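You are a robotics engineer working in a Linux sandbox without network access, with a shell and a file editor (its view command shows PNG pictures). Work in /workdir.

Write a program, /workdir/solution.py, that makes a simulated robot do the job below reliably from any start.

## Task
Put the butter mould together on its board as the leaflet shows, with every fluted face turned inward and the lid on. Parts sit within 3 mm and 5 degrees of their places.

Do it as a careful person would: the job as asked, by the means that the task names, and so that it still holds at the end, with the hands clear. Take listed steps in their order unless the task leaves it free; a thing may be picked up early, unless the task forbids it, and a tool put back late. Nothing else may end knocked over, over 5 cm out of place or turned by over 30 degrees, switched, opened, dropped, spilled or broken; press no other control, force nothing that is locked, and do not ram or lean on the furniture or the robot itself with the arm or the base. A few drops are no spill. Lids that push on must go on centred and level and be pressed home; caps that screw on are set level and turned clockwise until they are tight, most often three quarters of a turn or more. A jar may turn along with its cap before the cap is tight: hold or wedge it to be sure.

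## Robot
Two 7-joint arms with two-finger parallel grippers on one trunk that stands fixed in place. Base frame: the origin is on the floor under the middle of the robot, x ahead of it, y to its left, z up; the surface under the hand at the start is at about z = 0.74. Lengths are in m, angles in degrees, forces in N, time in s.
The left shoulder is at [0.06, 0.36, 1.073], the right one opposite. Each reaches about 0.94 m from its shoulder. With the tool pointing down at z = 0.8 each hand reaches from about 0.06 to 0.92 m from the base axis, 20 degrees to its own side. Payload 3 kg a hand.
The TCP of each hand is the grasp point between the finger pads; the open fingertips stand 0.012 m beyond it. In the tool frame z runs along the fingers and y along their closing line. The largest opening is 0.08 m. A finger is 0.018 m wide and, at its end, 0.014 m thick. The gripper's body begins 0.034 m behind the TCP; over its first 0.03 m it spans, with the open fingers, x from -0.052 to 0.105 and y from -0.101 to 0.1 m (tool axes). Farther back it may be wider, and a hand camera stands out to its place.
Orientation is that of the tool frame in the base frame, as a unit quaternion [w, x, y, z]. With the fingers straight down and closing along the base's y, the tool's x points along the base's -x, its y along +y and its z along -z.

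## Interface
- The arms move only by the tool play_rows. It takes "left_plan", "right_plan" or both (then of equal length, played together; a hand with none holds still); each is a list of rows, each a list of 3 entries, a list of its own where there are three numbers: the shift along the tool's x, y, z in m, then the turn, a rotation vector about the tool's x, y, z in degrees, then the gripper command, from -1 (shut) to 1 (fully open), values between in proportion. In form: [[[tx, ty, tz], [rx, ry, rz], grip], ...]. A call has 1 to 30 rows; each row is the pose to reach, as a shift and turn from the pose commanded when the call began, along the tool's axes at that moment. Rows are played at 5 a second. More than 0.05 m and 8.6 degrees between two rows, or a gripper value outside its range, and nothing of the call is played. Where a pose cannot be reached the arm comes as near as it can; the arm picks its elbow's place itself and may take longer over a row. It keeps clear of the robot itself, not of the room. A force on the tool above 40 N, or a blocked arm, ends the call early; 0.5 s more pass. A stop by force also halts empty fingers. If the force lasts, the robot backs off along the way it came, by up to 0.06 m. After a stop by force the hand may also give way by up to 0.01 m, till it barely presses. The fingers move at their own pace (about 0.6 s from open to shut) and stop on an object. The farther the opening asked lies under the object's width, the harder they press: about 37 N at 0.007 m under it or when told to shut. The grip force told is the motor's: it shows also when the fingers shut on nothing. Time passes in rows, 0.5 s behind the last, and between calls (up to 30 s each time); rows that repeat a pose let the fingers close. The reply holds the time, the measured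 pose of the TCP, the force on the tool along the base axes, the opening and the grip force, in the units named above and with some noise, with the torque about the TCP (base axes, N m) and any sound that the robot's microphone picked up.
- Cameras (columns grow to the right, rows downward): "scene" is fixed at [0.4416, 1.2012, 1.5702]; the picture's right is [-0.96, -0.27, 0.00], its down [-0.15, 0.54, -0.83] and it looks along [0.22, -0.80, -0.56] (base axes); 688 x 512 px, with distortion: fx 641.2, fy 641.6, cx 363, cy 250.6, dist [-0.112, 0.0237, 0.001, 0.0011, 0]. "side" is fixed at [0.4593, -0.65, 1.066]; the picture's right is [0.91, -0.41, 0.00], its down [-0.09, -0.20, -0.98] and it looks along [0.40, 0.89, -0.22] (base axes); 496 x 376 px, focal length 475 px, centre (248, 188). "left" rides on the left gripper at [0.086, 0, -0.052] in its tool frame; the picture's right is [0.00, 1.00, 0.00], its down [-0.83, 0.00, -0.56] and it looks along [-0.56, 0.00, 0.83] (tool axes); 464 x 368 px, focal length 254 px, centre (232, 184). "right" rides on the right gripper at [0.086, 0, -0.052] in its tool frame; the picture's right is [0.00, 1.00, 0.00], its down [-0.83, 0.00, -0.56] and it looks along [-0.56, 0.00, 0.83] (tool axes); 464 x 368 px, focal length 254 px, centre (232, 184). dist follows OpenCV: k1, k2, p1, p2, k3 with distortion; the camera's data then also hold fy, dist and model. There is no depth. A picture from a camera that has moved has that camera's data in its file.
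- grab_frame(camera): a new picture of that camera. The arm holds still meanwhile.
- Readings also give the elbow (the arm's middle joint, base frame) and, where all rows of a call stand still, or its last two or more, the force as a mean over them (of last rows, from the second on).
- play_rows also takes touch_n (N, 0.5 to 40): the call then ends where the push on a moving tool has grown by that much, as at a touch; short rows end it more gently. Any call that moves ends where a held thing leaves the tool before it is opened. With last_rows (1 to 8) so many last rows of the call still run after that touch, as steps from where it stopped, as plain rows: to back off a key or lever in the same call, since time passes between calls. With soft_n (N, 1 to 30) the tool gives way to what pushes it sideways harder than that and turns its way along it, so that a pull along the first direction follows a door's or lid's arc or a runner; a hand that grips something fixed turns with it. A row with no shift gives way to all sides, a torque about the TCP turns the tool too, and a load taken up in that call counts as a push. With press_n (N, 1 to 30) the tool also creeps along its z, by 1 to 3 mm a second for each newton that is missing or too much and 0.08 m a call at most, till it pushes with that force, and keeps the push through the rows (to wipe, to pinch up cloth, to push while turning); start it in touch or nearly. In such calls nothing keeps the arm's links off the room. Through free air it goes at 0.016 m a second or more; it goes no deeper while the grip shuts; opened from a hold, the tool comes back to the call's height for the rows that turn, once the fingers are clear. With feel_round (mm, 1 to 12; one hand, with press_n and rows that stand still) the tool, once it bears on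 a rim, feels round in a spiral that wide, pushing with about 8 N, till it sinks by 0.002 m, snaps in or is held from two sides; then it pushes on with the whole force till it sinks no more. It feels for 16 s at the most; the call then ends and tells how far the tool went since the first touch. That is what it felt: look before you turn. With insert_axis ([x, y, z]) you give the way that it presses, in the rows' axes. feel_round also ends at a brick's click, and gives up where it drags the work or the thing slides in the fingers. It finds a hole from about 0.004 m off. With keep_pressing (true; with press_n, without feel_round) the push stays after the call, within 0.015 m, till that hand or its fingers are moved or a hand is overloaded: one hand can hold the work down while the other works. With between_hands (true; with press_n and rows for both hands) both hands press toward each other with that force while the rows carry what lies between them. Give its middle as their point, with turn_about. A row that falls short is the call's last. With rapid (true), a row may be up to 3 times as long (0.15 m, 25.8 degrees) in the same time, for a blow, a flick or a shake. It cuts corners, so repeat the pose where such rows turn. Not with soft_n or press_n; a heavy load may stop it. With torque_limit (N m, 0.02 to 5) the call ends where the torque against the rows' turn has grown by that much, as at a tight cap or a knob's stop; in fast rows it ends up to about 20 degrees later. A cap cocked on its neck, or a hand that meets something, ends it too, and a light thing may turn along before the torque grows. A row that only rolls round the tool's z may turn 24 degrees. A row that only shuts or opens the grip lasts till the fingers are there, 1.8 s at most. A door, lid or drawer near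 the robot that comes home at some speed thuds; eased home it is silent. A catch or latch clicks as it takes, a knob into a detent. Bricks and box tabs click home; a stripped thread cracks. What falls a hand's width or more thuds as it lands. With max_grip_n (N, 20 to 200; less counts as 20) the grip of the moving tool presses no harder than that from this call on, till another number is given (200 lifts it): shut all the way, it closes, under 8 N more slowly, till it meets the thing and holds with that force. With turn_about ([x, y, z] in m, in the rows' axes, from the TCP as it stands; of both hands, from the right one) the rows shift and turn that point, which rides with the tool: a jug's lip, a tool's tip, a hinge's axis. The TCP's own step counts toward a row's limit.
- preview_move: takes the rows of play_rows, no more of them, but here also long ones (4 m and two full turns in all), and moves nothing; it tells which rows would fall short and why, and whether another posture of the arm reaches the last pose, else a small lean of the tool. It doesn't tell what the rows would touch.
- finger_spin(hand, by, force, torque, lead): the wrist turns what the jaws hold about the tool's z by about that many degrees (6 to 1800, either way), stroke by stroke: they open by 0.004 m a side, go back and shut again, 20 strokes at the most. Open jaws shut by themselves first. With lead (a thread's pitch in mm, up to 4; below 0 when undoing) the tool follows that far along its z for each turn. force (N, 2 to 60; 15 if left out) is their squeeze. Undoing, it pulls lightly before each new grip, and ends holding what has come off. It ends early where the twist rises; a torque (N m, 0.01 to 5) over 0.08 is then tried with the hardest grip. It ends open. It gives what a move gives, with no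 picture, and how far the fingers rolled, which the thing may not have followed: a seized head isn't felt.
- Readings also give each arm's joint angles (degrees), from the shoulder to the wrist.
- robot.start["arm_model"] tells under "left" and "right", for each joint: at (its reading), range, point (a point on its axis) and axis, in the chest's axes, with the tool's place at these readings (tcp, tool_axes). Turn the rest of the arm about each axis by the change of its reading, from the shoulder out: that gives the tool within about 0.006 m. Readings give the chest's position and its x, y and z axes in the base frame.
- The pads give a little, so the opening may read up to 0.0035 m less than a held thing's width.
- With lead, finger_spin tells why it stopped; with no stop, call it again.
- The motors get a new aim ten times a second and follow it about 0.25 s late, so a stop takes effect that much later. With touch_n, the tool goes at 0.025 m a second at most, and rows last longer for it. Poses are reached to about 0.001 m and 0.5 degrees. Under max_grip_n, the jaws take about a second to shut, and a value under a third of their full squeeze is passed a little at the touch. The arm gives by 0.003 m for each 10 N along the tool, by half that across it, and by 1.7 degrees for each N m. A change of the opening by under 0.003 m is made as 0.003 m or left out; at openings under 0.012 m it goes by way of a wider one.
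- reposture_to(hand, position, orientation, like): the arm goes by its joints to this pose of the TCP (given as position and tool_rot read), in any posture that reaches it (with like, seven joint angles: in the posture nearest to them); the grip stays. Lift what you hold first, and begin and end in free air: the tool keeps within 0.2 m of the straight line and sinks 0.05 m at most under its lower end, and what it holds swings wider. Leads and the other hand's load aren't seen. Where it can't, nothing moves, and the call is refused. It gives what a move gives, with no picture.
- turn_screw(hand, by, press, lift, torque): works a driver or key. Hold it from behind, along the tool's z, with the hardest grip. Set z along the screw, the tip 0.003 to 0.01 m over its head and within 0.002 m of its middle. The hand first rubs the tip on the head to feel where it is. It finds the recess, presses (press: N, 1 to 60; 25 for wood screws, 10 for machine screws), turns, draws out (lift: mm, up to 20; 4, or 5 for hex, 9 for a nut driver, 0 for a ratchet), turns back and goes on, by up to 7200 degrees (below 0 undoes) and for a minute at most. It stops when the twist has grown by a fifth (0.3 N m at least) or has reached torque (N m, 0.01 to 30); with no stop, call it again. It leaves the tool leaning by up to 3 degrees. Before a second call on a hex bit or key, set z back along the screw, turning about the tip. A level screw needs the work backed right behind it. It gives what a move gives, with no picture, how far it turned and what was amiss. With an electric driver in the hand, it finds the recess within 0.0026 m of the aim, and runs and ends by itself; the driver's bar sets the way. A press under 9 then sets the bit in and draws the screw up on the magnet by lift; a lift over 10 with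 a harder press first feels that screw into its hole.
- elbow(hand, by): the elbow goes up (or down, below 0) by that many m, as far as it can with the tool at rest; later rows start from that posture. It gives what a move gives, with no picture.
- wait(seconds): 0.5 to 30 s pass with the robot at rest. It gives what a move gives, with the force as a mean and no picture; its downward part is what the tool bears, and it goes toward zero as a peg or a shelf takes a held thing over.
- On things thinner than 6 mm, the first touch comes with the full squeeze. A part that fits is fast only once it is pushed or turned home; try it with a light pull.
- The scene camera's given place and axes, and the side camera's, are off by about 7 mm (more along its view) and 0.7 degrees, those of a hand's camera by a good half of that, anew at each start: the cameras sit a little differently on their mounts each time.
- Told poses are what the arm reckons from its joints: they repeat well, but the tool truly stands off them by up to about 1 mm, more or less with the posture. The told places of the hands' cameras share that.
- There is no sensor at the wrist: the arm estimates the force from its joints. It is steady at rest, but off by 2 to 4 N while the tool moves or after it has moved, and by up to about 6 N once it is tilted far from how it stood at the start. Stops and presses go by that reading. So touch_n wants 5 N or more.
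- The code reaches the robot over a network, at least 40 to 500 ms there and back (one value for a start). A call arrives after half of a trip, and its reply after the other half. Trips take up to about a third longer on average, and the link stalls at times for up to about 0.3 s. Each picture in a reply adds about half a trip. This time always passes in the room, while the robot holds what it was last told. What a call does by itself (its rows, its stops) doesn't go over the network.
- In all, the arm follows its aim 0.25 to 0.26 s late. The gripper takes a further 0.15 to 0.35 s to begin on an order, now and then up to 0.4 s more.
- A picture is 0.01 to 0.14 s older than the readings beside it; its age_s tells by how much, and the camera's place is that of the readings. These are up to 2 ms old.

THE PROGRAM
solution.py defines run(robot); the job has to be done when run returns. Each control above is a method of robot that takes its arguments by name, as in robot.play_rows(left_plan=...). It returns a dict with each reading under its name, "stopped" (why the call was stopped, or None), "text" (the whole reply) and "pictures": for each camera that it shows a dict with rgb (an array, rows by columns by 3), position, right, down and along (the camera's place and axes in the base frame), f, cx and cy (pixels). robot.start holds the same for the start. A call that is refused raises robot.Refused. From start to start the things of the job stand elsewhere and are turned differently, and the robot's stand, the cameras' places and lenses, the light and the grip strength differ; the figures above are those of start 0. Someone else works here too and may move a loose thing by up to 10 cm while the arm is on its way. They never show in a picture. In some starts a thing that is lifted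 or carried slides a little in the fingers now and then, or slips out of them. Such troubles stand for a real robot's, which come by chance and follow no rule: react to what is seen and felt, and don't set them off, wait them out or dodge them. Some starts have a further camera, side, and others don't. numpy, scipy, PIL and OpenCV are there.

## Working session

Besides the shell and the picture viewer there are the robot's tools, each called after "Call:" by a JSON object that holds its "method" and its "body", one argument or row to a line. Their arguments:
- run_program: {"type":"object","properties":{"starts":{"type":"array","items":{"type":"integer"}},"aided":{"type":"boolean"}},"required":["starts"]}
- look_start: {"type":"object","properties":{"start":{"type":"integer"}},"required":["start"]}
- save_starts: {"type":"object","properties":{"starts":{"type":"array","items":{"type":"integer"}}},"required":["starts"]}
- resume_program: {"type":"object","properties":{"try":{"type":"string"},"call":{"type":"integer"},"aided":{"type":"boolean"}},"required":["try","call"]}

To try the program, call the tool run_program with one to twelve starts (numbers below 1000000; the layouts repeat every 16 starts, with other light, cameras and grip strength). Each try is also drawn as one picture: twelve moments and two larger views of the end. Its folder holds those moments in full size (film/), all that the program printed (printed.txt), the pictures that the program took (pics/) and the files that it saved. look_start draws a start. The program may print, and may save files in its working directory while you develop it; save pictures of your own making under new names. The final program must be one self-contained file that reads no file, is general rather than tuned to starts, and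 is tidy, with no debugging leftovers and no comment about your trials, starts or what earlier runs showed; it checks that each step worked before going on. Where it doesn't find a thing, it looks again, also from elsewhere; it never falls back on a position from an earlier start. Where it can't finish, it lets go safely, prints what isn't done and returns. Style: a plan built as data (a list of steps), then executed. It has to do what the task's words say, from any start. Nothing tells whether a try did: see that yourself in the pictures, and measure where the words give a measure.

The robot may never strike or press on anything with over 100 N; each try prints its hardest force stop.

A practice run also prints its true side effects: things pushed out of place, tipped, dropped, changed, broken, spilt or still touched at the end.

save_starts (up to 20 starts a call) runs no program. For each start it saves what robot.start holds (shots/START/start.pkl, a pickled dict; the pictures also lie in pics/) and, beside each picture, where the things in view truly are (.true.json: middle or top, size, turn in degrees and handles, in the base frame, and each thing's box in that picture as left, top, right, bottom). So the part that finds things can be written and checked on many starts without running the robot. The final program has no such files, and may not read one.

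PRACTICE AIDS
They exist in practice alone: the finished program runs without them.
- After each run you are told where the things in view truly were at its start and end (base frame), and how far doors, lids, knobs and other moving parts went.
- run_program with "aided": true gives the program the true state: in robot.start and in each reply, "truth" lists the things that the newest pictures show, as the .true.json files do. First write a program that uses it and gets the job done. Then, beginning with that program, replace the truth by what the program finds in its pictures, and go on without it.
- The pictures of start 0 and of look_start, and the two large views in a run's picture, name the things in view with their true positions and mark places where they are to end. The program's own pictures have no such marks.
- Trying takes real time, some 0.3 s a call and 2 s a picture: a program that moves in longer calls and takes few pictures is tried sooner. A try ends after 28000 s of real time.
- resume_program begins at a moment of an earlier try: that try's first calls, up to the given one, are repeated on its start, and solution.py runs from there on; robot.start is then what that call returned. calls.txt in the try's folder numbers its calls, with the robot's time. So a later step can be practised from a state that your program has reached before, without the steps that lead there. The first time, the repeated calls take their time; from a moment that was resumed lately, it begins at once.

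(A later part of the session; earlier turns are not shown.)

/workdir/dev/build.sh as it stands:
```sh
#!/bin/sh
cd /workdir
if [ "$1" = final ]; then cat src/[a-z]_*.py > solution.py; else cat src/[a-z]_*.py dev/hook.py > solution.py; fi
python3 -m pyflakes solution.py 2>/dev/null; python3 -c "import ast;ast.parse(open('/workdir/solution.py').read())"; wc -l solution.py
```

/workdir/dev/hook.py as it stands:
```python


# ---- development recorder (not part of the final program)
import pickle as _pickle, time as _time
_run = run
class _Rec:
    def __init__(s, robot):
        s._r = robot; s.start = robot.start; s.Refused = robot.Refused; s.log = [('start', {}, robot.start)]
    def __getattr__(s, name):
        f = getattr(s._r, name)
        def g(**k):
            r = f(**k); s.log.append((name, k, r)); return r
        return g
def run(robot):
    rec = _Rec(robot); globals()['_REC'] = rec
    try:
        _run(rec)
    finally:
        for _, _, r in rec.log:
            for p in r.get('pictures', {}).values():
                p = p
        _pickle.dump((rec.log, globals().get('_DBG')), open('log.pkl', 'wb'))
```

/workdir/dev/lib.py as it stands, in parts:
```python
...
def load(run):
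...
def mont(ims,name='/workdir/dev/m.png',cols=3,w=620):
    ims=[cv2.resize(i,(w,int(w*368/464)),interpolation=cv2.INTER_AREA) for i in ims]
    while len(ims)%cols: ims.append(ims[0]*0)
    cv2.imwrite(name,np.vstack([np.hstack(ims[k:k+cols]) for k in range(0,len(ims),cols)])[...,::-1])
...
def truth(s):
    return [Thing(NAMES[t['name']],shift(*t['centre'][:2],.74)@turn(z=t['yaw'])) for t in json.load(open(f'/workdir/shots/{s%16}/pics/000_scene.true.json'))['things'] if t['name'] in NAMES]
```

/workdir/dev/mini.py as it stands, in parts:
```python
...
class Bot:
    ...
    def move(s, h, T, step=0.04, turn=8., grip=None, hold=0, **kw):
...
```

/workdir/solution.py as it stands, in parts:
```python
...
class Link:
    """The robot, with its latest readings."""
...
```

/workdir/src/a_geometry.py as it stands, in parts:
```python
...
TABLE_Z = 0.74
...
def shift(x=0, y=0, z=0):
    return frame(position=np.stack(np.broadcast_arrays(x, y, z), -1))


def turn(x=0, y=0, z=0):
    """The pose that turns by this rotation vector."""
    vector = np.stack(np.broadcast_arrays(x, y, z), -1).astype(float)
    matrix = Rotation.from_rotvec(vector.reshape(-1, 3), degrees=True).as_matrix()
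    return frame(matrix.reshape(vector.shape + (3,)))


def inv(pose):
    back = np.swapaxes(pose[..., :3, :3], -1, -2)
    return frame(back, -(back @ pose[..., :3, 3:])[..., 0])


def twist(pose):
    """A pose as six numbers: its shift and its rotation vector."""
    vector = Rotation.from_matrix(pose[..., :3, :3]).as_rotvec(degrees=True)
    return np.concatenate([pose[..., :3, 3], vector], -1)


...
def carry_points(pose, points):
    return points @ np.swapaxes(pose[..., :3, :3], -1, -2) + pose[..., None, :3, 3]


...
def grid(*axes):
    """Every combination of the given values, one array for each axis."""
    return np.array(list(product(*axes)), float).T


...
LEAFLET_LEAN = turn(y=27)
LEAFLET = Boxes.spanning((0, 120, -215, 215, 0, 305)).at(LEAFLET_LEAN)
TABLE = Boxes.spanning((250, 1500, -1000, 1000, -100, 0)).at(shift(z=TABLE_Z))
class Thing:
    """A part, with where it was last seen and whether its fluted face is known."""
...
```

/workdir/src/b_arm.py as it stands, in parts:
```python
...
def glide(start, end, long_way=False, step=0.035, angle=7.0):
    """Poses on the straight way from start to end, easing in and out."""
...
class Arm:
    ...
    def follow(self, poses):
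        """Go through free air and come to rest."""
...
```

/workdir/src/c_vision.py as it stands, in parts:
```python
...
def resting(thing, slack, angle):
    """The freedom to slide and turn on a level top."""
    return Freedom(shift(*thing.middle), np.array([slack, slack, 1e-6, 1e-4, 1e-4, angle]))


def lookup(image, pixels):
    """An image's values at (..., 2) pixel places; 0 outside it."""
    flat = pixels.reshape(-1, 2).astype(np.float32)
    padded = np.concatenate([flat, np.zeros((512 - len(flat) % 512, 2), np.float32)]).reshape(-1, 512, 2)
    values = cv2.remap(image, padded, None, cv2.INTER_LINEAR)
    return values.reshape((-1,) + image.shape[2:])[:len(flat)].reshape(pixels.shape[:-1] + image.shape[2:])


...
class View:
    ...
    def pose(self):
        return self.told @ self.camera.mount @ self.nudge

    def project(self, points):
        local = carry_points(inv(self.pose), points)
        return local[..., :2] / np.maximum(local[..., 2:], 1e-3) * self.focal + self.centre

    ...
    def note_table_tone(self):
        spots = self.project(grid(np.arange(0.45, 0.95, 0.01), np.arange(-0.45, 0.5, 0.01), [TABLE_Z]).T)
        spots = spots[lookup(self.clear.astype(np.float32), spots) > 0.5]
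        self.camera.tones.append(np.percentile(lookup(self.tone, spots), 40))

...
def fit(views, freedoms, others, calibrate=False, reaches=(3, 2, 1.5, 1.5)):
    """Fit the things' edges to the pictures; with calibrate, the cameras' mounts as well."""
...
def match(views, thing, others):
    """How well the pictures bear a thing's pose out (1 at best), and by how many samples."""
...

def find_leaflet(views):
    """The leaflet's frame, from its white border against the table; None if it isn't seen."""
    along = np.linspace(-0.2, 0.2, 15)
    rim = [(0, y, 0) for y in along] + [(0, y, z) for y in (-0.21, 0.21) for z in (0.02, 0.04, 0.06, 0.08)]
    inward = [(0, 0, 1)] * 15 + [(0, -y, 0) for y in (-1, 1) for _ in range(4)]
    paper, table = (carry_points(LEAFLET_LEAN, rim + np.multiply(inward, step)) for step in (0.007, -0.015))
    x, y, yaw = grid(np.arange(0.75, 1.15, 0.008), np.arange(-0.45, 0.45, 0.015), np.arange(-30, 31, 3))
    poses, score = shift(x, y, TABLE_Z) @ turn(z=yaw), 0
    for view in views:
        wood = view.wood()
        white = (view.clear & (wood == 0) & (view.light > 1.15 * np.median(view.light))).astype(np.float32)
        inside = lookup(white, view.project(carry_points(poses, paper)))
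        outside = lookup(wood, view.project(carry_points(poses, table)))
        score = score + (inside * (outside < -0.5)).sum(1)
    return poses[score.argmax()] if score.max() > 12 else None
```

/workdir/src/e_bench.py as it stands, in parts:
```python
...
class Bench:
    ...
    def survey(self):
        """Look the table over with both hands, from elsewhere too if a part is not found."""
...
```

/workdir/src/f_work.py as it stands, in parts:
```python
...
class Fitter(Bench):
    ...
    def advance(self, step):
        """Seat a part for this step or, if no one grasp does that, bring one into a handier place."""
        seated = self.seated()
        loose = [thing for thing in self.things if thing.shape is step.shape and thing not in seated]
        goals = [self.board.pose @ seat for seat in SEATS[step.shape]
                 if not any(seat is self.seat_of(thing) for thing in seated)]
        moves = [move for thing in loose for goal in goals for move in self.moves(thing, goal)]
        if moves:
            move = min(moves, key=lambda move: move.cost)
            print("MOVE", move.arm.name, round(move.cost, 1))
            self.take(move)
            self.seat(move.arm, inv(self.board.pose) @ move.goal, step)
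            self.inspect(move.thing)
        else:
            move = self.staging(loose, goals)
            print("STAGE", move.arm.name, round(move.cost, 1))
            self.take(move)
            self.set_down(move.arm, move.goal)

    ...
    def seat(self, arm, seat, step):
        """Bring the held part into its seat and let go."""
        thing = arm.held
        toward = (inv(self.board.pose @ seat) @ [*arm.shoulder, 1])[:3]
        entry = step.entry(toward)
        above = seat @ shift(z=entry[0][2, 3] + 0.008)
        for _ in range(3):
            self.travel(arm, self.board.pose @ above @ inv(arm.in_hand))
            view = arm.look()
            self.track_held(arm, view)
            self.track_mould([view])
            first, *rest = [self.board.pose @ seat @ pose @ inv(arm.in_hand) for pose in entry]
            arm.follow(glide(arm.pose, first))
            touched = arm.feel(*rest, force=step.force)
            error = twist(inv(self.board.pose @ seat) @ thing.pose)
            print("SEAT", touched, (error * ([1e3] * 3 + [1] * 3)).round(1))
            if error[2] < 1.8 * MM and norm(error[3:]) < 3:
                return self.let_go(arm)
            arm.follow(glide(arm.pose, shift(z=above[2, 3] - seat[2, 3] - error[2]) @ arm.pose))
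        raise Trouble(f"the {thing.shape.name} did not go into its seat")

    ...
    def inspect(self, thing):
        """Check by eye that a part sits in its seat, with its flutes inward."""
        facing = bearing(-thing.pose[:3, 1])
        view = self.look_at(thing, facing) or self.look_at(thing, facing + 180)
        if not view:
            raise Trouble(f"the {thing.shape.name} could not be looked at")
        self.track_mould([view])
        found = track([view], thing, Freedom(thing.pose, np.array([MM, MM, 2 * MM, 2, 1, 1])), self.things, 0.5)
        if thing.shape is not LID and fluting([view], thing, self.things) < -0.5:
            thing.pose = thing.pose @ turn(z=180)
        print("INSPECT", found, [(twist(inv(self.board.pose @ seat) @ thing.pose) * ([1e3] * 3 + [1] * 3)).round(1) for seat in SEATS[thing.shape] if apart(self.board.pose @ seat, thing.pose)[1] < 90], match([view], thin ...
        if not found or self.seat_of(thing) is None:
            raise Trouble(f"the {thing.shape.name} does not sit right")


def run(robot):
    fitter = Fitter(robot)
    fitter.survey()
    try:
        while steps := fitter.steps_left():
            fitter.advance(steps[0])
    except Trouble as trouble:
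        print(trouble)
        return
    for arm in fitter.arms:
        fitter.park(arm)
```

View /workdir/runs/009_start11/film.png

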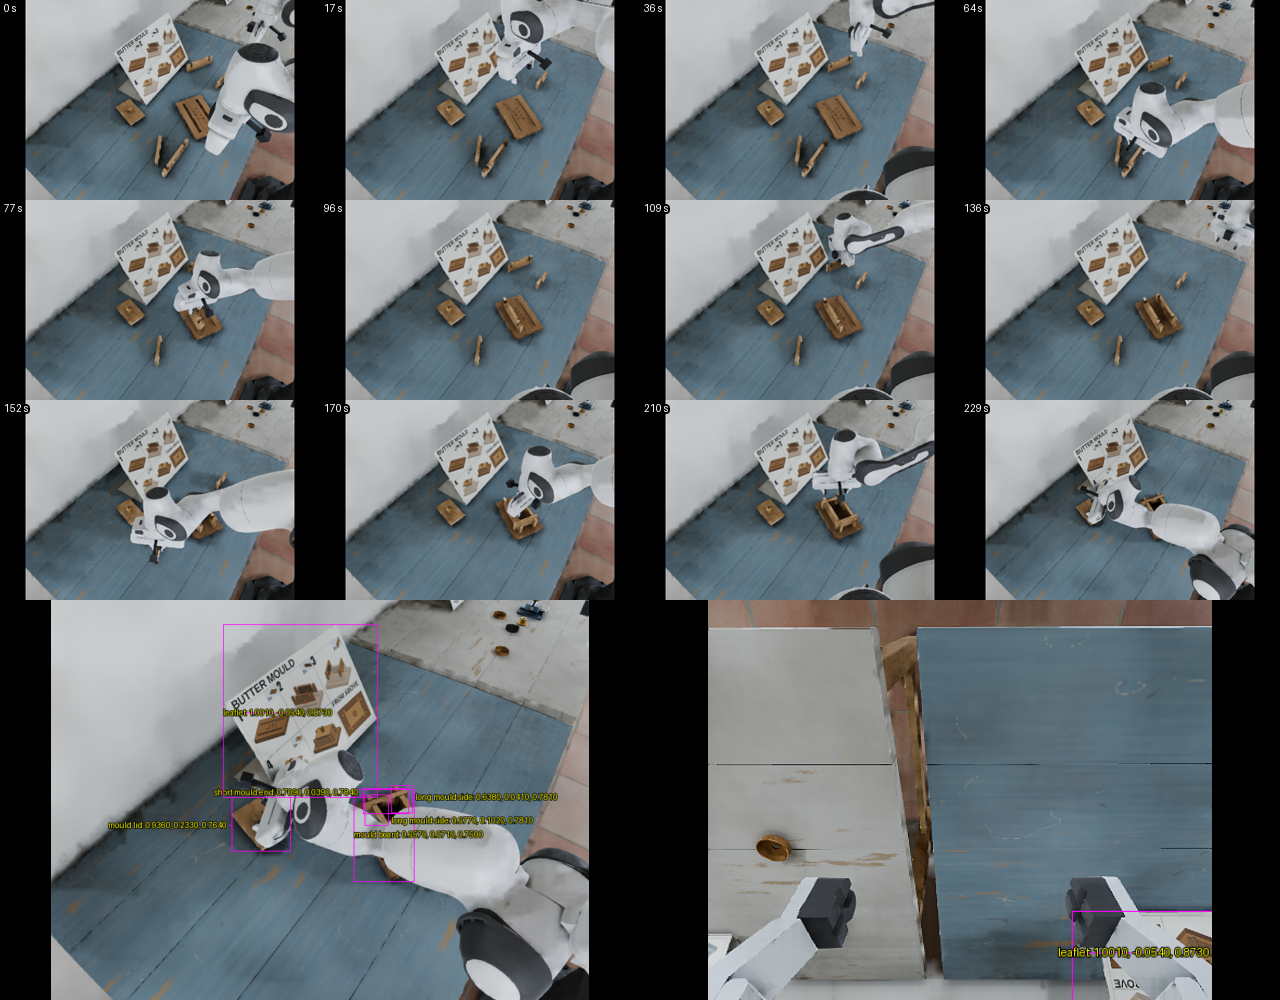

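```bash
cd /workdir && cat > dev/calls.py <<'EOF'
import pickle,sys,numpy as np
log,_=pickle.load(open(sys.argv[1]+'/log.pkl','rb'))
a,b=(int(x) for x in sys.argv[2:4]) if len(sys.argv)>3 else (1,len(log))
for i,(n,k,r) in list(enumerate(log))[a:b]:
    if n=='grab_frame': print(i,'pic',k['camera']); continue
    h='left' if 'left_plan' in k or k.get('hand')=='left' else 'right'
    rows=k.get(h+'_plan',[])
    print(i,n,h,len(rows),{x:y for x,y in k.items() if 'plan' not in x},'t',r.get('time'),r.get(h+'_position'),'w',r.get(h+'_width'),'F',r.get(h+'_force'),'J',np.round(r.get(h+'_joint angles',[0])).astype(int).tolist(),r.get('stopped') or '', r.get('sound') or '')
EOF
python3 dev/calls.py runs/009_start11 72 90; python3 dev/calls.py runs/009_start13 15 30; python3 - <<'EOF'
import pickle
log,_=pickle.load(open('/workdir/runs/009_start13/log.pkl','rb'))
print(log[-1][2]['text']); print(log[-1][2].keys())
EOF
```

```text
72 play_rows right 2 {} t 191.5 [0.6569, -0.1991, 0.7995] w 0.0116 F [0.5, -0.5, 0.7] J [2, 37, 14, 109, -23, 38, -54]  
73 play_rows right 15 {} t 195.3 [0.7058, 0.0332, 0.861] w 0.0116 F [0.9, -1.4, -0.7] J [24, 57, 14, 62, -14, 67, -19]  
74 pic right
75 play_rows right 2 {} t 196.8 [0.7052, 0.034, 0.8524] w 0.0116 F [-0.2, -0.8, 0.9] J [23, 57, 14, 64, -14, 65, -19]  
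76 play_rows right 14 {'touch_n': 10} t 200.2 [0.705, 0.0339, 0.7987] w 0.0116 F [-1.5, -0.8, 4.3] J [24, 62, 13, 62, -15, 62, -19]  
77 play_rows right 4 {} t 202.5 [0.705, 0.0339, 0.7988] w 0.0238 F [-0.4, -0.3, 0.5] J [24, 62, 13, 62, -15, 62, -19]  
78 play_rows right 5 {} t 204.1 [0.7072, 0.0386, 0.8664] w 0.0238 F [0.5, -1.2, 0.6] J [24, 57, 13, 61, -14, 68, -19]  
79 play_rows right 22 {} t 210.0 [0.6988, 0.0508, 0.8799] w 0.0799 F [0.0, -0.7, 0.7] J [36, 51, -4, 69, 3, 60, 84]  
80 pic right
81 play_rows right 22 {} t 215.4 [0.4534, -0.5386, 1.0466] w 0.0799 F [0.6, 0.1, 1.8] J [3, -20, -26, 142, -10, 57, -15]  
82 play_rows right 3 {} t 216.6 [0.4503, -0.5492, 1.0492] w 0.0799 F [0.4, -0.3, 0.8] J [2, -20, -27, 141, -11, 58, -17]  
83 play_rows left 22 {} t 221.9 [0.7513, 0.3182, 0.9014] w 0.0581 F [-2.2, -0.9, -0.3] J [8, 30, -6, 111, -43, 16, -64]  
84 play_rows left 12 {} t 225.0 [0.8888, 0.2119, 0.8324] w 0.0581 F [-1.4, -0.9, 0.5] J [15, 62, -6, 67, -57, 25, -94]  
85 pic left
86 play_rows left 19 {'touch_n': 8} t 229.4 [0.9269, 0.2272, 0.7929] w 0.0581 F [-1.1, 0.5, 0.2] J [11, 78, -3, 45, -52, 28, -104] stopped in row 18 (left hand): the force on the tool changed by as much as was asked; the commanded pose now lies on the row's line, as far along as the tool got 
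15 play_rows right 4 {} t 41.6 [0.6602, -0.0801, 1.0395] w 0.0801 F [-0.1, -0.9, 0.9] J [22, 31, 1, 77, 5, 86, 23]  
16 pic right
17 play_rows right 20 {} t 58.6 [0.4483, -0.549, 1.0496] w 0.0801 F [1.4, 1.6, 0.9] J [-1, -20, -24, 141, -10, 58, -18]  
18 play_rows left 18 {} t 63.5 [0.6039, 0.2543, 0.8539] w 0.042 F [-1.3, -0.5, -0.3] J [19, 22, -7, 123, -10, 40, -53]  
19 pic left
20 play_rows left 19 {'touch_n': 8} t 68.5 [0.6001, 0.2667, 0.7854] w 0.042 F [-1.7, 0.2, 0.9] J [18, 30, -7, 123, -10, 32, -53]  
21 pic left
22 play_rows left 4 {} t 70.8 [0.6001, 0.2668, 0.7852] w 0.0117 F [-1.6, 0.1, 1.0] J [18, 31, -7, 123, -10, 32, -53]  
23 play_rows left 2 {} t 72.1 [0.6001, 0.2673, 0.8051] w 0.0117 F [-1.4, 0.1, 0.1] J [18, 28, -6, 124, -10, 34, -54]  
24 play_rows left 22 {} t 75.4 [0.6134, 0.0344, 0.8587] w 0.0 F [-2.1, 0.1, 0.1] J [31, 34, 1, 101, -12, 50, -52] stopped in row 13 (left hand): the held thing left the tool; the commanded pose is now the measured one 
time: 75.4
left_position: [0.6134, 0.0344, 0.8587]
left_tool_rot: [-0.062, 0.718, 0.69, 0.062]
left_force: [-2.1, 0.1, 0.1]
left_wrist_torque: [-0.12, -0.12, -0.11]
left_width: 0.0
left_grasp_force: 25.5
left_joint angles: [31.0, 34.2, 1.4, 101.3, -12.1, 50.4, -51.9]
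left_elbow: [0.2698, 0.2321, 1.2881]
right_position: [0.4484, -0.5489, 1.0495]
right_tool_rot: [-0.003, 0.002, 1.0, 0.0]
right_force: [0.4, 1.1, 1.7]
right_wrist_torque: [-0.15, -0.09, 0.15]
right_width: 0.0801
right_grasp_force: 0.0
right_joint angles: [-0.9, -20.0, -23.9, 141.4, -9.7, 57.7, -18.1]
right_elbow: [0.0221, -0.3929, 1.396]
left joints allow a turn about the tool's z of: [170.0, -210.0]
chest position: [0.0001, -0.0001, 1.0728]
chest axes: [[1.0, -0.0001, 0.0], [0.0001, 1.0, 0.0], [0.0, 0.0, 1.0]]
stopped in row 13 (left hand): the held thing left the tool; the commanded pose is now the measured one
dict_keys(['stopped', 'text', 'time', 'left_position', 'left_tool_rot', 'left_force', 'left_wrist_torque', 'left_width', 'left_grasp_force', 'left_joint angles', 'left_elbow', 'right_position', 'right_tool_rot', 'right_force', 'right_wrist_torque', 'right_width', 'right_grasp_force', 'right_joint angles', 'right_elbow', "left joints allow a turn about the tool's z of", 'chest position', 'chest axes', 'stopped in row 13 (left hand)', 'pictures'])
```

```bash
cd /workdir && python3 - <<'EOF'
import pickle,json
log,_=pickle.load(open('/workdir/runs/009_start11/log.pkl','rb'))
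print([t for t in json.load(open('shots/11/pics/000_scene.true.json'))['things'] if 'leaf' in t['name']])
k=log[86][1]
open('dev/x.py','w').write('''
def run(robot):
    L=Link(robot) if 'arm_model' in robot.start else None
    rows=%r
    print(list(robot.start.keys()))
    import numpy as np
    prev=np.zeros(3)
    for i in (8,12,14,15,16,17,18):
        d=np.array(rows[i][0]); r=robot.play_rows(left_plan=[[(d-prev).tolist(),[0,0,0],rows[i][2]]]*3); prev=d
        print(i,r['left_position'],r['left_force'],r['left_wrist_torque'],r['stopped'])
    robot.grab_frame(camera='left'); robot.grab_frame(camera='scene')
'''%k['left_plan'])
EOF
cat src/[a-c]_*.py dev/x.py > solution.py; sed -n 84,88p runs/009_start11/calls.txt | cut -c1-200
```

```text
[]
84 225.0 s play_rows
85 225.1 s grab_frame
86 229.4 s play_rows
```

Call:
{"method": "resume_program", "body": {
  "try": "009_start11",
  "call": 85
}}

```text
start 11: the program ran to its end; ended at 234 s after 9 calls; force stops 0; side effects: butter mould leaflet is still touched; picture: runs/010_start11/film.png
truly, at the start (base frame, m): mould board middle [0.657, 0.071, 0.75], turned -33.0 degrees; long mould side middle [0.631, 0.309, 0.767], turned -91.0 degrees; long mould side middle [0.819, -0.244, 0.767], turned 62.0 degrees; short mould end middle [0.658, -0.193, 0.764], turned -94.0 degrees; short mould end middle [0.707, 0.321, 0.764], turned 117.0 degrees; mould lid middle [0.936, 0.233, 0.764], turned 164.0 degrees
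truly, at the end (base frame, m): mould board middle [0.657, 0.071, 0.75], turned -33.0 degrees; long mould side middle [0.677, 0.102, 0.781], turned -32.0 degrees; long mould side middle [0.638, 0.041, 0.781], turned 148.0 degrees; short mould end middle [0.709, 0.039, 0.784], turned -123.0 degrees; short mould end middle [0.606, 0.104, 0.784], turned 57.0 degrees; mould lid middle [0.936, 0.233, 0.764], turned 164.0 degrees; leaflet middle [1.007, -0.055, 0.873], turned -92.0 degrees
['stopped', 'text', 'time', 'left_position', 'left_tool_rot', 'left_force', 'left_wrist_torque', 'left_width', 'left_grasp_force', 'left_joint angles', 'left_elbow', 'right_position', 'right_tool_rot', 'right_force', 'right_wrist_torque', 'right_width', 'right_grasp_force', 'right_joint angles', 'right_elbow', 'chest position', 'chest axes', 'taken', 'pictures', 'arm_model']
8 [0.9094, 0.2196, 0.811] [-1.6, 0.4, 0.6] [-0.01, -0.08, 0.04] None
12 [0.9186, 0.2248, 0.8003] [-1.5, -0.3, 0.6] [0.07, -0.06, 0.08] None
14 [0.9249, 0.2265, 0.7943] [-2.5, -2.6, 0.7] [0.13, -0.15, 0.27] None
15 [0.9282, 0.2279, 0.7916] [-2.8, -1.0, 3.3] [-0.23, -0.2, 0.1] None
16 [0.9306, 0.2297, 0.7871] [-0.8, -0.6, 1.1] [0.05, -0.06, 0.17] None
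17 [0.9345, 0.23, 0.7857] [-3.5, -1.0, 3.4] [-0.21, -0.23, 0.06] None
18 [0.9352, 0.2308, 0.7847] [-4.0, 0.1, 3.5] [-0.17, -0.19, -0.08] None
```

```bash
cd /workdir && python3 - <<'EOF'
p='src/c_vision.py'; s=open(p).read()
a=s.index('def find_leaflet')
s=s[:a]+'''def find_leaflet(views):
    """The leaflet's frame, from its white border against the table; None if it isn't seen."""
    along = np.linspace(-0.2, 0.2, 15)
    rim = [(0, y, 0) for y in along] + [(0, y, z) for y in (-0.21, 0.21) for z in (0.02, 0.04, 0.06, 0.08)]
    inward = [(0, 0, 1)] * 15 + [(0, -y, 0) for y in (-1, 1) for _ in range(4)]
    woods = [view.wood() for view in views]
    whites = [(view.clear & (wood == 0) & (view.light > 1.15 * np.median(view.light))).astype(np.float32)
              for view, wood in zip(views, woods)]

    def border(poses, inside, outside):
        paper, table = (carry_points(poses @ LEAFLET_LEAN, rim + np.multiply(inward, step))
                        for step in (inside, -outside))
        return sum((lookup(white, view.project(paper)) * (lookup(wood, view.project(table)) < -0.5)).sum(1)
                   for view, wood, white in zip(views, woods, whites))

    x, y, yaw = grid(np.arange(0.75, 1.15, 0.008), np.arange(-0.45, 0.45, 0.015), np.arange(-30, 31, 3))
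    poses = shift(x, y, TABLE_Z) @ turn(z=yaw)
    score = border(poses, 0.007, 0.015)
    if score.max() < 12:
        return None
    x, y, yaw = grid(np.arange(-0.02, 0.021, 0.002), np.arange(-0.02, 0.021, 0.002), np.arange(-4, 4.1, 0.5))
    poses = poses[score.argmax()] @ shift(x, y) @ turn(z=yaw)
    return poses[sum(border(poses, step, step) for step in (0.002, 0.004, 0.008)).argmax()]


'''
open(p,'w').write(s)
EOF
cat > dev/t_leaf.py <<'EOF'
exec(open('/workdir/dev/lib.py').read())
for s in map(int,sys.argv[1:]):
    log,_,A,C,V=load(glob.glob(f'runs/00[78]_start{s}')[0])
    S=[V[i] for i in (0,1,2,5,6,7)]
    for v in S: v.note_table_tone()
    T=truth(s); known=[Thing(t.shape,t.pose.copy()) for t in T]
    fit(S,{t:resting(t,.001,1) for t in known},known,True,(10,7,4,2,1.5))
    t0=time.time(); lf=find_leaflet(S)
    tr=[t for n,k,r in log for t in r.get('truth',[]) or [] if 'leaf' in t['name']]
    if tr:
        t=tr[0]; g=shift(*t['centre'][:2],.74)@turn(z=t['yaw']+90)@shift(x=-t['size'][1]/2)
        print(s,t['size'],twist(inv(g)@lf)[[0,1,5]]*[1e3,1e3,1],round(time.time()-t0,1))
    else: print(s,'no truth')
EOF
python3 dev/t_leaf.py 0 1 2 3 4 5 6 7 8 9 10 11 12 13 14 15
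```

```text
0 [0.42, 0.193, 0.265] [ 2.86   3.219 -0.5  ] 1.1
1 [0.42, 0.193, 0.265] [ 2.484 -0.997  0.   ] 0.9
2 [0.42, 0.193, 0.265] [ 2.94   0.066 -0.   ] 0.9
3 [0.42, 0.193, 0.265] [25.458 -1.76   2.5  ] 0.8
4 [0.42, 0.193, 0.265] [ 2.514 -1.641  0.   ] 0.9
5 [0.42, 0.193, 0.265] [3.382 1.751 0.   ] 0.8
6 [0.42, 0.193, 0.265] [4.5 2.  0. ] 0.9
7 [0.42, 0.193, 0.265] [0.583 0.806 0.   ] 0.8
8 [0.42, 0.193, 0.265] [ 2.5 -1.  -0.5] 0.9
9 [0.42, 0.193, 0.265] [ 2.497 -0.641  0.5  ] 1.0
10 [0.42, 0.193, 0.265] [ 2.315  0.676 -0.5  ] 1.1
11 [0.42, 0.193, 0.265] [ 12.459 -25.763  -3.   ] 1.0
12 [0.42, 0.193, 0.265] [ 3.952 -1.078  1.   ] 1.0
13 [0.42, 0.193, 0.265] [ 1.559 -1.183  0.5  ] 1.0
14 [0.42, 0.193, 0.265] [ 3.171 -1.04  -0.   ] 1.0
15 [0.42, 0.193, 0.265] [ 2.5  1.  -1. ] 1.0
```

```bash
cd /workdir && cat >> dev/t_leaf.py <<'EOF'
    for v in [S[i] for i in (1,2,4,5)]:
        w=v.wood(); white=(v.clear&(w==0)&(v.light>1.15*np.median(v.light)))
        im=v.rgb.copy(); im[white]=(im[white]*[1,1,.4]).astype(np.uint8)
        for P,c in ((lf,(255,0,0)),(g,(0,255,0))):
            q=v.project(carry_points(P@LEAFLET_LEAN,np.array([(0,-.21,.1),(0,-.21,0),(0,.21,0),(0,.21,.1)])))
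            cv2.polylines(im,[q.round().astype(np.int32)],False,c,1)
        ims=globals().setdefault('ims',[]); ims.append(im)
mont(ims,cols=4,w=464)
EOF
python3 dev/t_leaf.py 3 11
```

```text
3 [0.42, 0.193, 0.265] [25.458 -1.76   2.5  ] 1.6
11 [0.42, 0.193, 0.265] [ 12.459 -25.763  -3.   ] 1.2
```

View /workdir/dev/m.png

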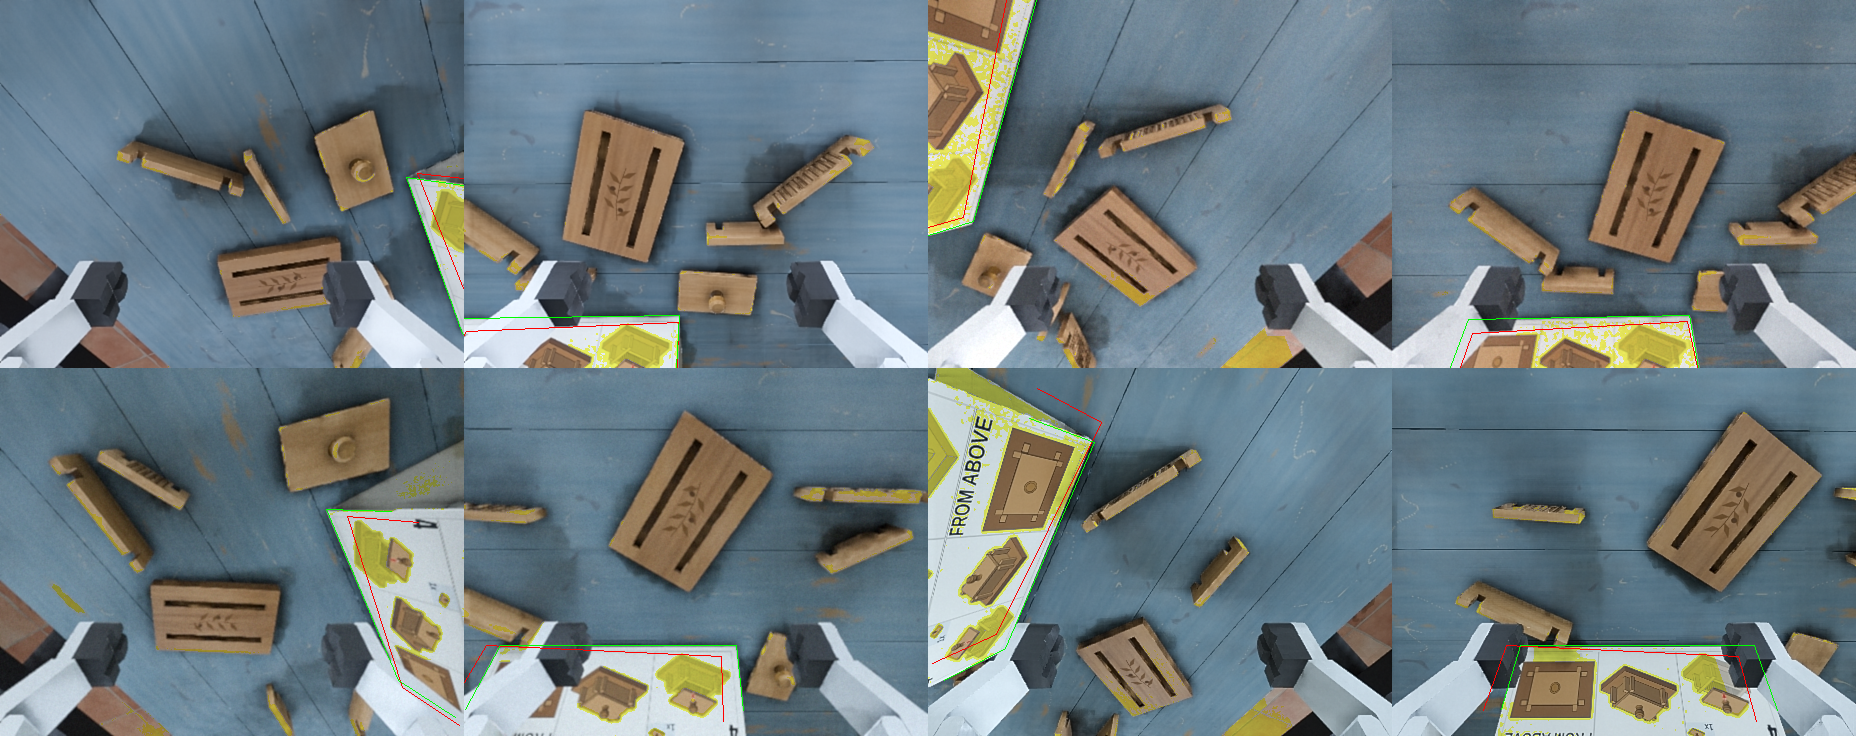

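```bash
cd /workdir && python3 - <<'EOF'
p='src/c_vision.py'; s=open(p).read()
a=s.index('    woods = [view.wood() for view in views]\n    whites'); b=s.index('    x, y, yaw = grid(np.arange(0.75, 1.15')
s=s[:a]+'''    whites = [np.where(view.clear & (view.wood() < 1), view.light / np.median(view.light), 0) for view in views]
    tables = [(view.wood() < 0) * np.clip(4 - 2.5 * white, 0, 1) for view, white in zip(views, whites)]
    whites = [np.clip(2.5 * white - 3, 0, 1) for white in whites]

    def border(poses, inside, outside):
        paper, beside = (carry_points(poses @ LEAFLET_LEAN, rim + np.multiply(inward, step))
                         for step in (inside, -outside))
        return sum((lookup(white, view.project(paper)) * lookup(table, view.project(beside))).sum(1)
                   for view, white, table in zip(views, whites, tables))

'''+s[b:]
s=s.replace("    if score.max() < 12:","    print(score.max())\n    if score.max() < 12:")
open(p,'w').write(s)
EOF
python3 dev/t_leaf.py 0 1 2 3 4 5 6 7 8 9 10 11 12 13 14 15 | paste - -; sed -i '/print(score.max())/d' src/c_vision.py
```

```text
64.61715	0 [0.42, 0.193, 0.265] [ 2.86  -0.781 -0.5  ] 1.1
73.414474	1 [0.42, 0.193, 0.265] [2.45  1.003 0.   ] 0.9
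66.05046	2 [0.42, 0.193, 0.265] [ 3.046 -0.038  0.5  ] 1.0
58.76083	3 [0.42, 0.193, 0.265] [1.326 2.237 0.   ] 1.0
59.11197	4 [0.42, 0.193, 0.265] [ 2.514 -1.641  0.   ] 1.0
61.18935	5 [0.42, 0.193, 0.265] [3.382 1.751 0.   ] 0.8
67.041756	6 [0.42, 0.193, 0.265] [2.5 0.  0. ] 0.8
66.62511	7 [0.42, 0.193, 0.265] [0.583 0.806 0.   ] 0.8
56.08454	8 [0.42, 0.193, 0.265] [ 2.5  0.  -0.5] 0.8
62.559135	9 [0.42, 0.193, 0.265] [ 2.497 -0.641  0.5  ] 0.9
70.301445	10 [0.42, 0.193, 0.265] [ 2.315  0.676 -0.5  ] 0.9
60.82242	11 [0.42, 0.193, 0.265] [ 1.5 -2.   0.5] 0.8
56.717472	12 [0.42, 0.193, 0.265] [ 3.952 -1.078  0.5  ] 0.9
65.70512	13 [0.42, 0.193, 0.265] [ 1.559 -1.183  0.5  ] 1.0
70.96738	14 [0.42, 0.193, 0.265] [ 3.171 -1.04  -0.   ] 1.0
63.09172	15 [0.42, 0.193, 0.265] [ 2.5  1.  -0.5] 0.9
```

```bash
cd /workdir && sed -i 's/LEAFLET = Boxes.spanning((0, 120, -215, 215, 0, 305))/LEAFLET = Boxes.spanning((-9, 120, -218, 218, 0, 310))/' src/a_geometry.py && sed -i 's/    if score.max() < 12:/    if score.max() < 20:/' src/c_vision.py && python3 - <<'EOF'
p='/workdir/src/f_work.py'; s=open(p).read()
s=s.replace('''        print(trouble)
        return''','''        print(trouble)
        for arm in fitter.arms:
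            arm.held = None
        try:
            fitter.busy.follow(glide(fitter.busy.pose, shift(z=0.1) @ fitter.busy.pose))
            fitter.survey()
        except Trouble as trouble:
            print(trouble)
        return''')
s=s.replace('''match([view], thing, self.things), fluting''','''round(match([view], thing, self.things)[0], 2), fluting''')
s=s.replace('''print("MOVE", move.arm.name, round(move.cost, 1))''','''print("MOVE", move.arm.name, round(move.cost, 1), end=" ")''').replace('''* 3)).round(1))
            if error''','''* 3)).round(1), end=" ")
            if error''')
open(p,'w').write(s)
EOF
dev/build.sh
```

```text
1157 solution.py
```

Call:
{"method": "run_program", "body": {
  "starts": [0,1,2,3,4,5,6,7]
}}

```text
start 0: the program ran to its end; ended at 274 s after 101 calls; force stops 0; side effects: none; picture: runs/011_start0/film.png
truly, at the start (base frame, m): mould board middle [0.73, 0.197, 0.75], turned -179.0 degrees; long mould side middle [0.674, 0.385, 0.767], turned -95.0 degrees; long mould side middle [0.768, -0.098, 0.767], turned 47.0 degrees; short mould end middle [0.897, 0.047, 0.764], turned -149.0 degrees; short mould end middle [0.74, 0.055, 0.764], turned -130.0 degrees; mould lid middle [0.804, 0.472, 0.764], turned -99.0 degrees
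truly, at the end (base frame, m): mould board middle [0.729, 0.199, 0.75], turned -180.0 degrees; long mould side middle [0.729, 0.163, 0.781], turned -180.0 degrees; long mould side middle [0.729, 0.235, 0.781], turned 0.0 degrees; short mould end middle [0.668, 0.198, 0.784], turned 90.0 degrees; short mould end middle [0.791, 0.199, 0.784], turned -90.0 degrees; mould lid middle [0.73, 0.198, 0.822], turned 179.0 degrees
MOVE left 0.0 SEAT False [-0.4  0.3  0.4  0.1 -0.1 -0.3] INSPECT True [array([ 0. , -0.1,  0.3,  0.2, -0. , -0.1])] 0.95 1.0
MOVE left 3.5 SEAT False [ 1.  -0.2  0.7  0.2  0.1 -0.1] INSPECT True [array([ 0.5,  0.3,  0.4,  0. ,  0.2, -0.2])] 0.94 1.0
MOVE left 0.0 SEAT False [-0.4 -0.5  0.4 -0.2 -0.   0. ] INSPECT True [array([-0.2, -0.4,  0.7, -0.3, -0.1,  0. ])] 0.75 1.0
MOVE left 13.2 SEAT True [ 0.3 -0.3  0.8  0.1 -0.1  0.3] INSPECT True [array([ 0.4, -0.9, -0.2, -0.2, -0.1,  0.6])] 0.86 1.0
MOVE left 0.0 SEAT True [-0.  -0.5  4.3  0.1 -0.4  0. ] SEAT False [ 0.3  0.2 -0.1  0.3  0.2 -0.3] INSPECT True [array([ 0.5, -0.7, -0.3,  0.5, -0. , -0.8])] 0.99 0

start 1: the program ran to its end; ended at 147 s after 56 calls; force stops 0; side effects: none; picture: runs/011_start1/film.png
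truly, at the start (base frame, m): mould board middle [0.791, -0.039, 0.75], turned 70.0 degrees; long mould side middle [0.769, 0.241, 0.767], turned -85.0 degrees; long mould side middle [0.84, -0.327, 0.767], turned 87.0 degrees; short mould end middle [0.76, -0.341, 0.764], turned -37.0 degrees; short mould end middle [0.607, 0.076, 0.764], turned 144.0 degrees; mould lid middle [0.864, 0.251, 0.764], turned 107.0 degrees
truly, at the end (base frame, m): mould board middle [0.791, -0.04, 0.75], turned 70.0 degrees; long mould side middle [0.769, 0.24, 0.767], turned -85.0 degrees; long mould side middle [0.757, -0.027, 0.781], turned 71.0 degrees; short mould end middle [0.76, -0.341, 0.764], turned -37.0 degrees; short mould end middle [0.607, 0.076, 0.764], turned 144.0 degrees; mould lid middle [0.864, 0.251, 0.764], turned 107.0 degrees
MOVE right 0.4 SEAT False [0.8 0.1 0.5 0.1 0.  0.3] INSPECT True [array([-0.4,  0.1,  0.1,  0.2,  0. ,  0.2])] 0.86 1.0
STAGE left 0.2
the left hand stopped in row 4 (left hand): the held thing left the tool; the commanded pose is now the measured one

start 2: the program ran to its end; ended at 274 s after 106 calls; force stops 0; side effects: none; picture: runs/011_start2/film.png
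truly, at the start (base frame, m): mould board middle [0.775, 0.024, 0.75], turned 167.0 degrees; long mould side middle [0.845, 0.296, 0.767], turned -72.0 degrees; long mould side middle [0.843, -0.268, 0.767], turned 80.0 degrees; short mould end middle [0.667, -0.188, 0.764], turned 100.0 degrees; short mould end middle [0.549, 0.129, 0.764], turned 113.0 degrees; mould lid middle [0.948, 0.266, 0.764], turned 88.0 degrees
truly, at the end (base frame, m): mould board middle [0.774, 0.024, 0.75], turned 167.0 degrees; long mould side middle [0.782, 0.059, 0.781], turned -13.0 degrees; long mould side middle [0.766, -0.011, 0.781], turned 167.0 degrees; short mould end middle [0.834, 0.01, 0.784], turned -103.0 degrees; short mould end middle [0.714, 0.037, 0.784], turned 77.0 degrees; mould lid middle [0.775, 0.024, 0.822], turned -13.0 degrees
MOVE left 0.6 SEAT False [ 0.6 -0.5  0.4  0.  -0.1  0.2] INSPECT True [array([ 0.1,  0.2,  0.1, -0.2,  0.1,  0.1])] 1.0 1.0
MOVE right 1.7 SEAT False [-0.2 -0.8 -0.2  0.2 -0.2  0.1] INSPECT True [array([ 0.3, -0.5,  0.2, -0.2, -0.1,  0. ])] 0.93 1.0
MOVE left 0.0 SEAT False [0.4 0.3 0.7 0.2 0.1 0.1] INSPECT True [array([ 0.7, -0.7,  0.2, -0.6, -0.1,  0.2])] 0.82 1.0
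MOVE right 5.9 SEAT False [-0.  -1.2  0.8  0.1 -0.2 -0. ] INSPECT True [array([ 0. , -1. , -0. , -0.6, -0.1,  0.1])] 0.71 1.0
MOVE left 6.0 SEAT False [ 0.5  0.2 -0.5  0.1  0.1 -0.1] INSPECT True [array([ 0.5,  0. , -0.3,  0.8, -0.2,  0. ])] 0.99 0

start 3: the program ran to its end; ended at 265 s after 102 calls; force stops 0; side effects: none; picture: runs/011_start3/film.png
truly, at the start (base frame, m): mould board middle [0.73, -0.035, 0.75], turned 162.0 degrees; long mould side middle [0.707, 0.238, 0.767], turned -49.0 degrees; long mould side middle [0.786, -0.254, 0.767], turned 46.0 degrees; short mould end middle [0.88, -0.153, 0.764], turned 87.0 degrees; short mould end middle [0.794, 0.153, 0.764], turned 91.0 degrees; mould lid middle [0.921, 0.114, 0.764], turned 86.0 degrees
truly, at the end (base frame, m): mould board middle [0.729, -0.034, 0.75], turned 162.0 degrees; long mould side middle [0.74, 0.0, 0.781], turned -18.0 degrees; long mould side middle [0.718, -0.069, 0.781], turned 162.0 degrees; short mould end middle [0.787, -0.053, 0.784], turned -109.0 degrees; short mould end middle [0.671, -0.015, 0.784], turned 72.0 degrees; mould lid middle [0.729, -0.035, 0.822], turned -19.0 degrees
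MOVE right 0.0 SEAT False [-0.8 -0.3  0.1  0.1  0.1  0.1] INSPECT True [array([-0.2, -0.3, -0.4, -0.1, -0.1,  0.1])] 0.92 1.0
MOVE left 0.4 SEAT False [ 0.5 -0.6 -0.4  0.1  0.1 -0. ] INSPECT True [array([ 0.2, -0.1, -0.7, -0. ,  0.1,  0.2])] 0.98 1.0
MOVE left 0.0 SEAT False [-0.7  0.5 -0.2  0.1  0.5  0.2] INSPECT True [array([-0.2,  0.4, -0.2,  0.2,  0.4, -0.2])] 0.8 1.0
MOVE right 6.5 SEAT False [-0.3 -0.2 -0.7 -0.3  0.3 -0.3] INSPECT True [array([ 0.2, -0.1, -0.7, -0.3,  0.1, -0.4])] 0.93 1.0
MOVE left 6.2 SEAT False [ 0.3 -0.1 -0.9  0.1 -0.  -0.2] INSPECT True [array([ 0.5, -0.1, -1.3,  0.5,  0.1, -0.4])] 0.99 0

start 4: the program ran to its end; ended at 249 s after 94 calls; force stops 0; side effects: none; picture: runs/011_start4/film.png
truly, at the start (base frame, m): mould board middle [0.711, 0.145, 0.75], turned -135.0 degrees; long mould side middle [0.656, 0.407, 0.767], turned -114.0 degrees; long mould side middle [0.801, -0.107, 0.767], turned 84.0 degrees; short mould end middle [0.593, -0.105, 0.764], turned 59.0 degrees; short mould end middle [0.895, 0.165, 0.764], turned 105.0 degrees; mould lid middle [0.84, 0.372, 0.764], turned 10.0 degrees
truly, at the end (base frame, m): mould board middle [0.707, 0.143, 0.75], turned -134.0 degrees; long mould side middle [0.734, 0.118, 0.781], turned -134.0 degrees; long mould side middle [0.682, 0.169, 0.781], turned 46.0 degrees; short mould end middle [0.665, 0.1, 0.784], turned 136.0 degrees; short mould end middle [0.751, 0.187, 0.784], turned -44.0 degrees; mould lid middle [0.708, 0.144, 0.822], turned 46.0 degrees
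MOVE left 0.0 SEAT False [-1.   0.7  0.3  0.1 -0.1  0.2] INSPECT True [array([-0.4,  0. ,  0.2,  0.2,  0. ,  0.1])] 0.96 1.0
MOVE right 0.8 SEAT False [ 1.1 -0.3 -0.5  0.1 -0.   0.2] INSPECT True [array([ 0.5, -0.1, -0.2, -0.3, -0. , -0. ])] 0.91 1.0
MOVE left 0.0 SEAT True [0.5 0.6 0.2 0.1 0.2 0.2] INSPECT True [array([0.5, 0.6, 0.1, 0.2, 0.1, 0.2])] 0.75 1.0
MOVE left 11.4 SEAT True [-0.3 -0.7  1.4 -0.1 -0.1  0.1] INSPECT True [array([-0.2, -0.8,  0.1,  0.1, -0.2,  0.1])] 0.95 1.0
MOVE left 0.0 SEAT False [ 0.2 -0.1 -0.9  0.   0.   0.2] INSPECT True [array([ 0.3,  0.1, -0.7,  0.4,  0.1,  0.3])] 1.0 0

start 5: the program ran to its end; ended at 192 s after 73 calls; force stops 0; side effects: none; picture: runs/011_start5/film.png
truly, at the start (base frame, m): mould board middle [0.707, 0.062, 0.75], turned -176.0 degrees; long mould side middle [0.68, 0.238, 0.767], turned -110.0 degrees; long mould side middle [0.757, -0.129, 0.767], turned 50.0 degrees; short mould end middle [0.609, -0.12, 0.764], turned 124.0 degrees; short mould end middle [0.9, 0.1, 0.764], turned 38.0 degrees; mould lid middle [0.793, 0.382, 0.764], turned -85.0 degrees
truly, at the end (base frame, m): mould board middle [0.706, 0.063, 0.75], turned -176.0 degrees; long mould side middle [0.709, 0.027, 0.781], turned -176.0 degrees; long mould side middle [0.695, 0.116, 0.766], turned 18.0 degrees; short mould end middle [0.609, -0.12, 0.764], turned 124.0 degrees; short mould end middle [0.9, 0.1, 0.764], turned 38.0 degrees; mould lid middle [0.793, 0.382, 0.764], turned -85.0 degrees
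MOVE left 0.0 SEAT False [ 0.1  0.5 -0.   0.  -0.2  0. ] INSPECT True [array([ 0.1,  0. , -0.2,  0.1, -0. ,  0. ])] 0.94 1.0
MOVE right 0.6 the board is not where it was
not found: board, long side

start 6: the program ran to its end; ended at 116 s after 43 calls; force stops 0; side effects: none; picture: runs/011_start6/film.png
truly, at the start (base frame, m): mould board middle [0.724, 0.127, 0.75], turned 92.0 degrees; long mould side middle [0.757, 0.403, 0.767], turned -80.0 degrees; long mould side middle [0.789, -0.144, 0.767], turned 118.0 degrees; short mould end middle [0.656, -0.165, 0.764], turned 98.0 degrees; short mould end middle [0.584, 0.117, 0.764], turned -85.0 degrees; mould lid middle [0.884, 0.412, 0.764], turned 89.0 degrees
truly, at the end (base frame, m): mould board middle [0.724, 0.129, 0.75], turned 92.0 degrees; long mould side middle [0.76, 0.13, 0.781], turned -88.0 degrees; long mould side middle [0.744, -0.033, 0.779], turned 105.0 degrees; short mould end middle [0.656, -0.165, 0.764], turned 98.0 degrees; short mould end middle [0.584, 0.117, 0.764], turned -85.0 degrees; mould lid middle [0.884, 0.412, 0.764], turned 89.0 degrees; leaflet middle [0.992, 0.049, 0.873], turned -90.0 degrees
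MOVE left 0.0 SEAT False [ 0.6  0.2  0.2 -0.2 -0.3  0.2] INSPECT True [array([ 0.2, -0.2,  0.1,  0.1,  0.1, -0.1])] 0.93 1.0
MOVE right 0.6 the right hand stopped in row 8 (right hand): the held thing left the tool; the commanded pose is now the measured one
the right hand fell short by 14 mm, 1 degrees

start 7: the program ran to its end; ended at 168 s after 57 calls; force stops 0; side effects: none; picture: runs/011_start7/film.png
truly, at the start (base frame, m): mould board middle [0.54, 0.026, 0.75], turned 45.0 degrees; long mould side middle [0.702, 0.123, 0.767], turned -84.0 degrees; long mould side middle [0.857, -0.282, 0.767], turned 53.0 degrees; short mould end middle [0.882, -0.097, 0.764], turned -103.0 degrees; short mould end middle [0.617, 0.309, 0.764], turned 55.0 degrees; mould lid middle [0.81, 0.096, 0.764], turned -78.0 degrees
truly, at the end (base frame, m): mould board middle [0.539, 0.025, 0.75], turned 45.0 degrees; long mould side middle [0.564, 0.0, 0.781], turned -135.0 degrees; long mould side middle [0.724, -0.136, 0.767], turned 48.0 degrees; short mould end middle [0.882, -0.097, 0.764], turned -103.0 degrees; short mould end middle [0.617, 0.309, 0.764], turned 55.0 degrees; mould lid middle [0.81, 0.096, 0.764], turned -78.0 degrees
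MOVE left 0.0 SEAT False [-0.6  0.1 -0.  -0.2 -0.5 -0. ] INSPECT True [array([-0.6, -0.1, -0.3, -0.1,  0. , -0. ])] 0.93 1.0
MOVE right 0.9 the right hand stopped in row 14 (right hand): the held thing left the tool; the commanded pose is now the measured one
```

```bash
cd /workdir && python3 dev/calls.py runs/011_start5 40 50 | cut -c1-250; python3 dev/calls.py runs/011_start6 38 45| cut -c1-250; python3 - <<'EOF'
import cv2,glob,numpy as np
ims=[]
for s in (5,6):
    f=sorted(glob.glob(f'/workdir/runs/011_start{s}/film/*')); print(f[-3:])
EOF
```

```text
40 play_rows right 2 {} t 110.3 [0.7532, -0.1345, 0.8051] w 0.0117 F [0.8, 0.8, -1.6] J [21, 50, -5, 84, 9, 42, -38]  
41 play_rows right 20 {} t 114.9 [0.6991, 0.0978, 0.8236] w 0.0117 F [1.3, 0.7, -1.5] J [44, 61, -13, 63, 11, 53, 28]  
42 pic right
43 play_rows right 6 {} t 116.9 [0.6992, 0.0975, 0.9232] w 0.0117 F [0.7, 1.7, -1.8] J [44, 52, -14, 63, 9, 62, 28]  
44 play_rows right 21 {} t 122.5 [0.701, -0.419, 1.0402] w 0.0798 F [2.1, 1.7, -1.6] J [16, 27, -23, 87, -1, 79, -45]  
45 pic right
46 play_rows right 19 {} t 127.1 [0.7903, -0.2503, 1.041] w 0.0798 F [0.8, 2.9, -0.4] J [15, 35, -6, 74, -7, 68, -107]  
47 pic right
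48 play_rows right 22 {} t 132.3 [0.6682, -0.0911, 1.0413] w 0.0798 F [0.7, 1.3, -0.6] J [34, 32, -16, 76, 12, 86, 10]  
49 play_rows right 4 {} t 133.7 [0.6595, -0.0799, 1.0398] w 0.0798 F [1.3, 1.2, -1.1] J [35, 32, -16, 77, 14, 87, 18]  
38 play_rows right 18 {'touch_n': 8} t 108.2 [0.7937, -0.1494, 0.7857] w 0.0421 F [-1.0, -0.4, 0.9] J [16, 62, -2, 64, 8, 56, -107]  
39 pic right
40 play_rows right 4 {} t 110.4 [0.7935, -0.1493, 0.7856] w 0.0117 F [-1.2, -0.6, 0.9] J [16, 62, -2, 64, 8, 56, -107]  
41 play_rows right 2 {} t 111.5 [0.7927, -0.1488, 0.8055] w 0.0117 F [-1.6, -0.7, -0.8] J [16, 60, -2, 65, 8, 57, -106]  
42 play_rows right 14 {} t 113.8 [0.7352, 0.0003, 0.824] w 0.0 F [-3.3, 3.7, 5.2] J [30, 57, -4, 68, 10, 55, -82] stopped in row 8 (right hand): the held thing left the tool; the commanded pose is now the measured one 
43 play_rows right 6 {} t 115.6 [0.7406, -0.0123, 0.9223] w 0.0 F [0.0, 0.0, -0.7] J [28, 49, -4, 67, 8, 64, -82]  
['/workdir/runs/011_start5/film/09_160s.png', '/workdir/runs/011_start5/film/10_180s.png', '/workdir/runs/011_start5/film/11_192s.png']
['/workdir/runs/011_start6/film/09_103s.png', '/workdir/runs/011_start6/film/10_116s.png', '/workdir/runs/011_start6/film/11_116s.png']
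```

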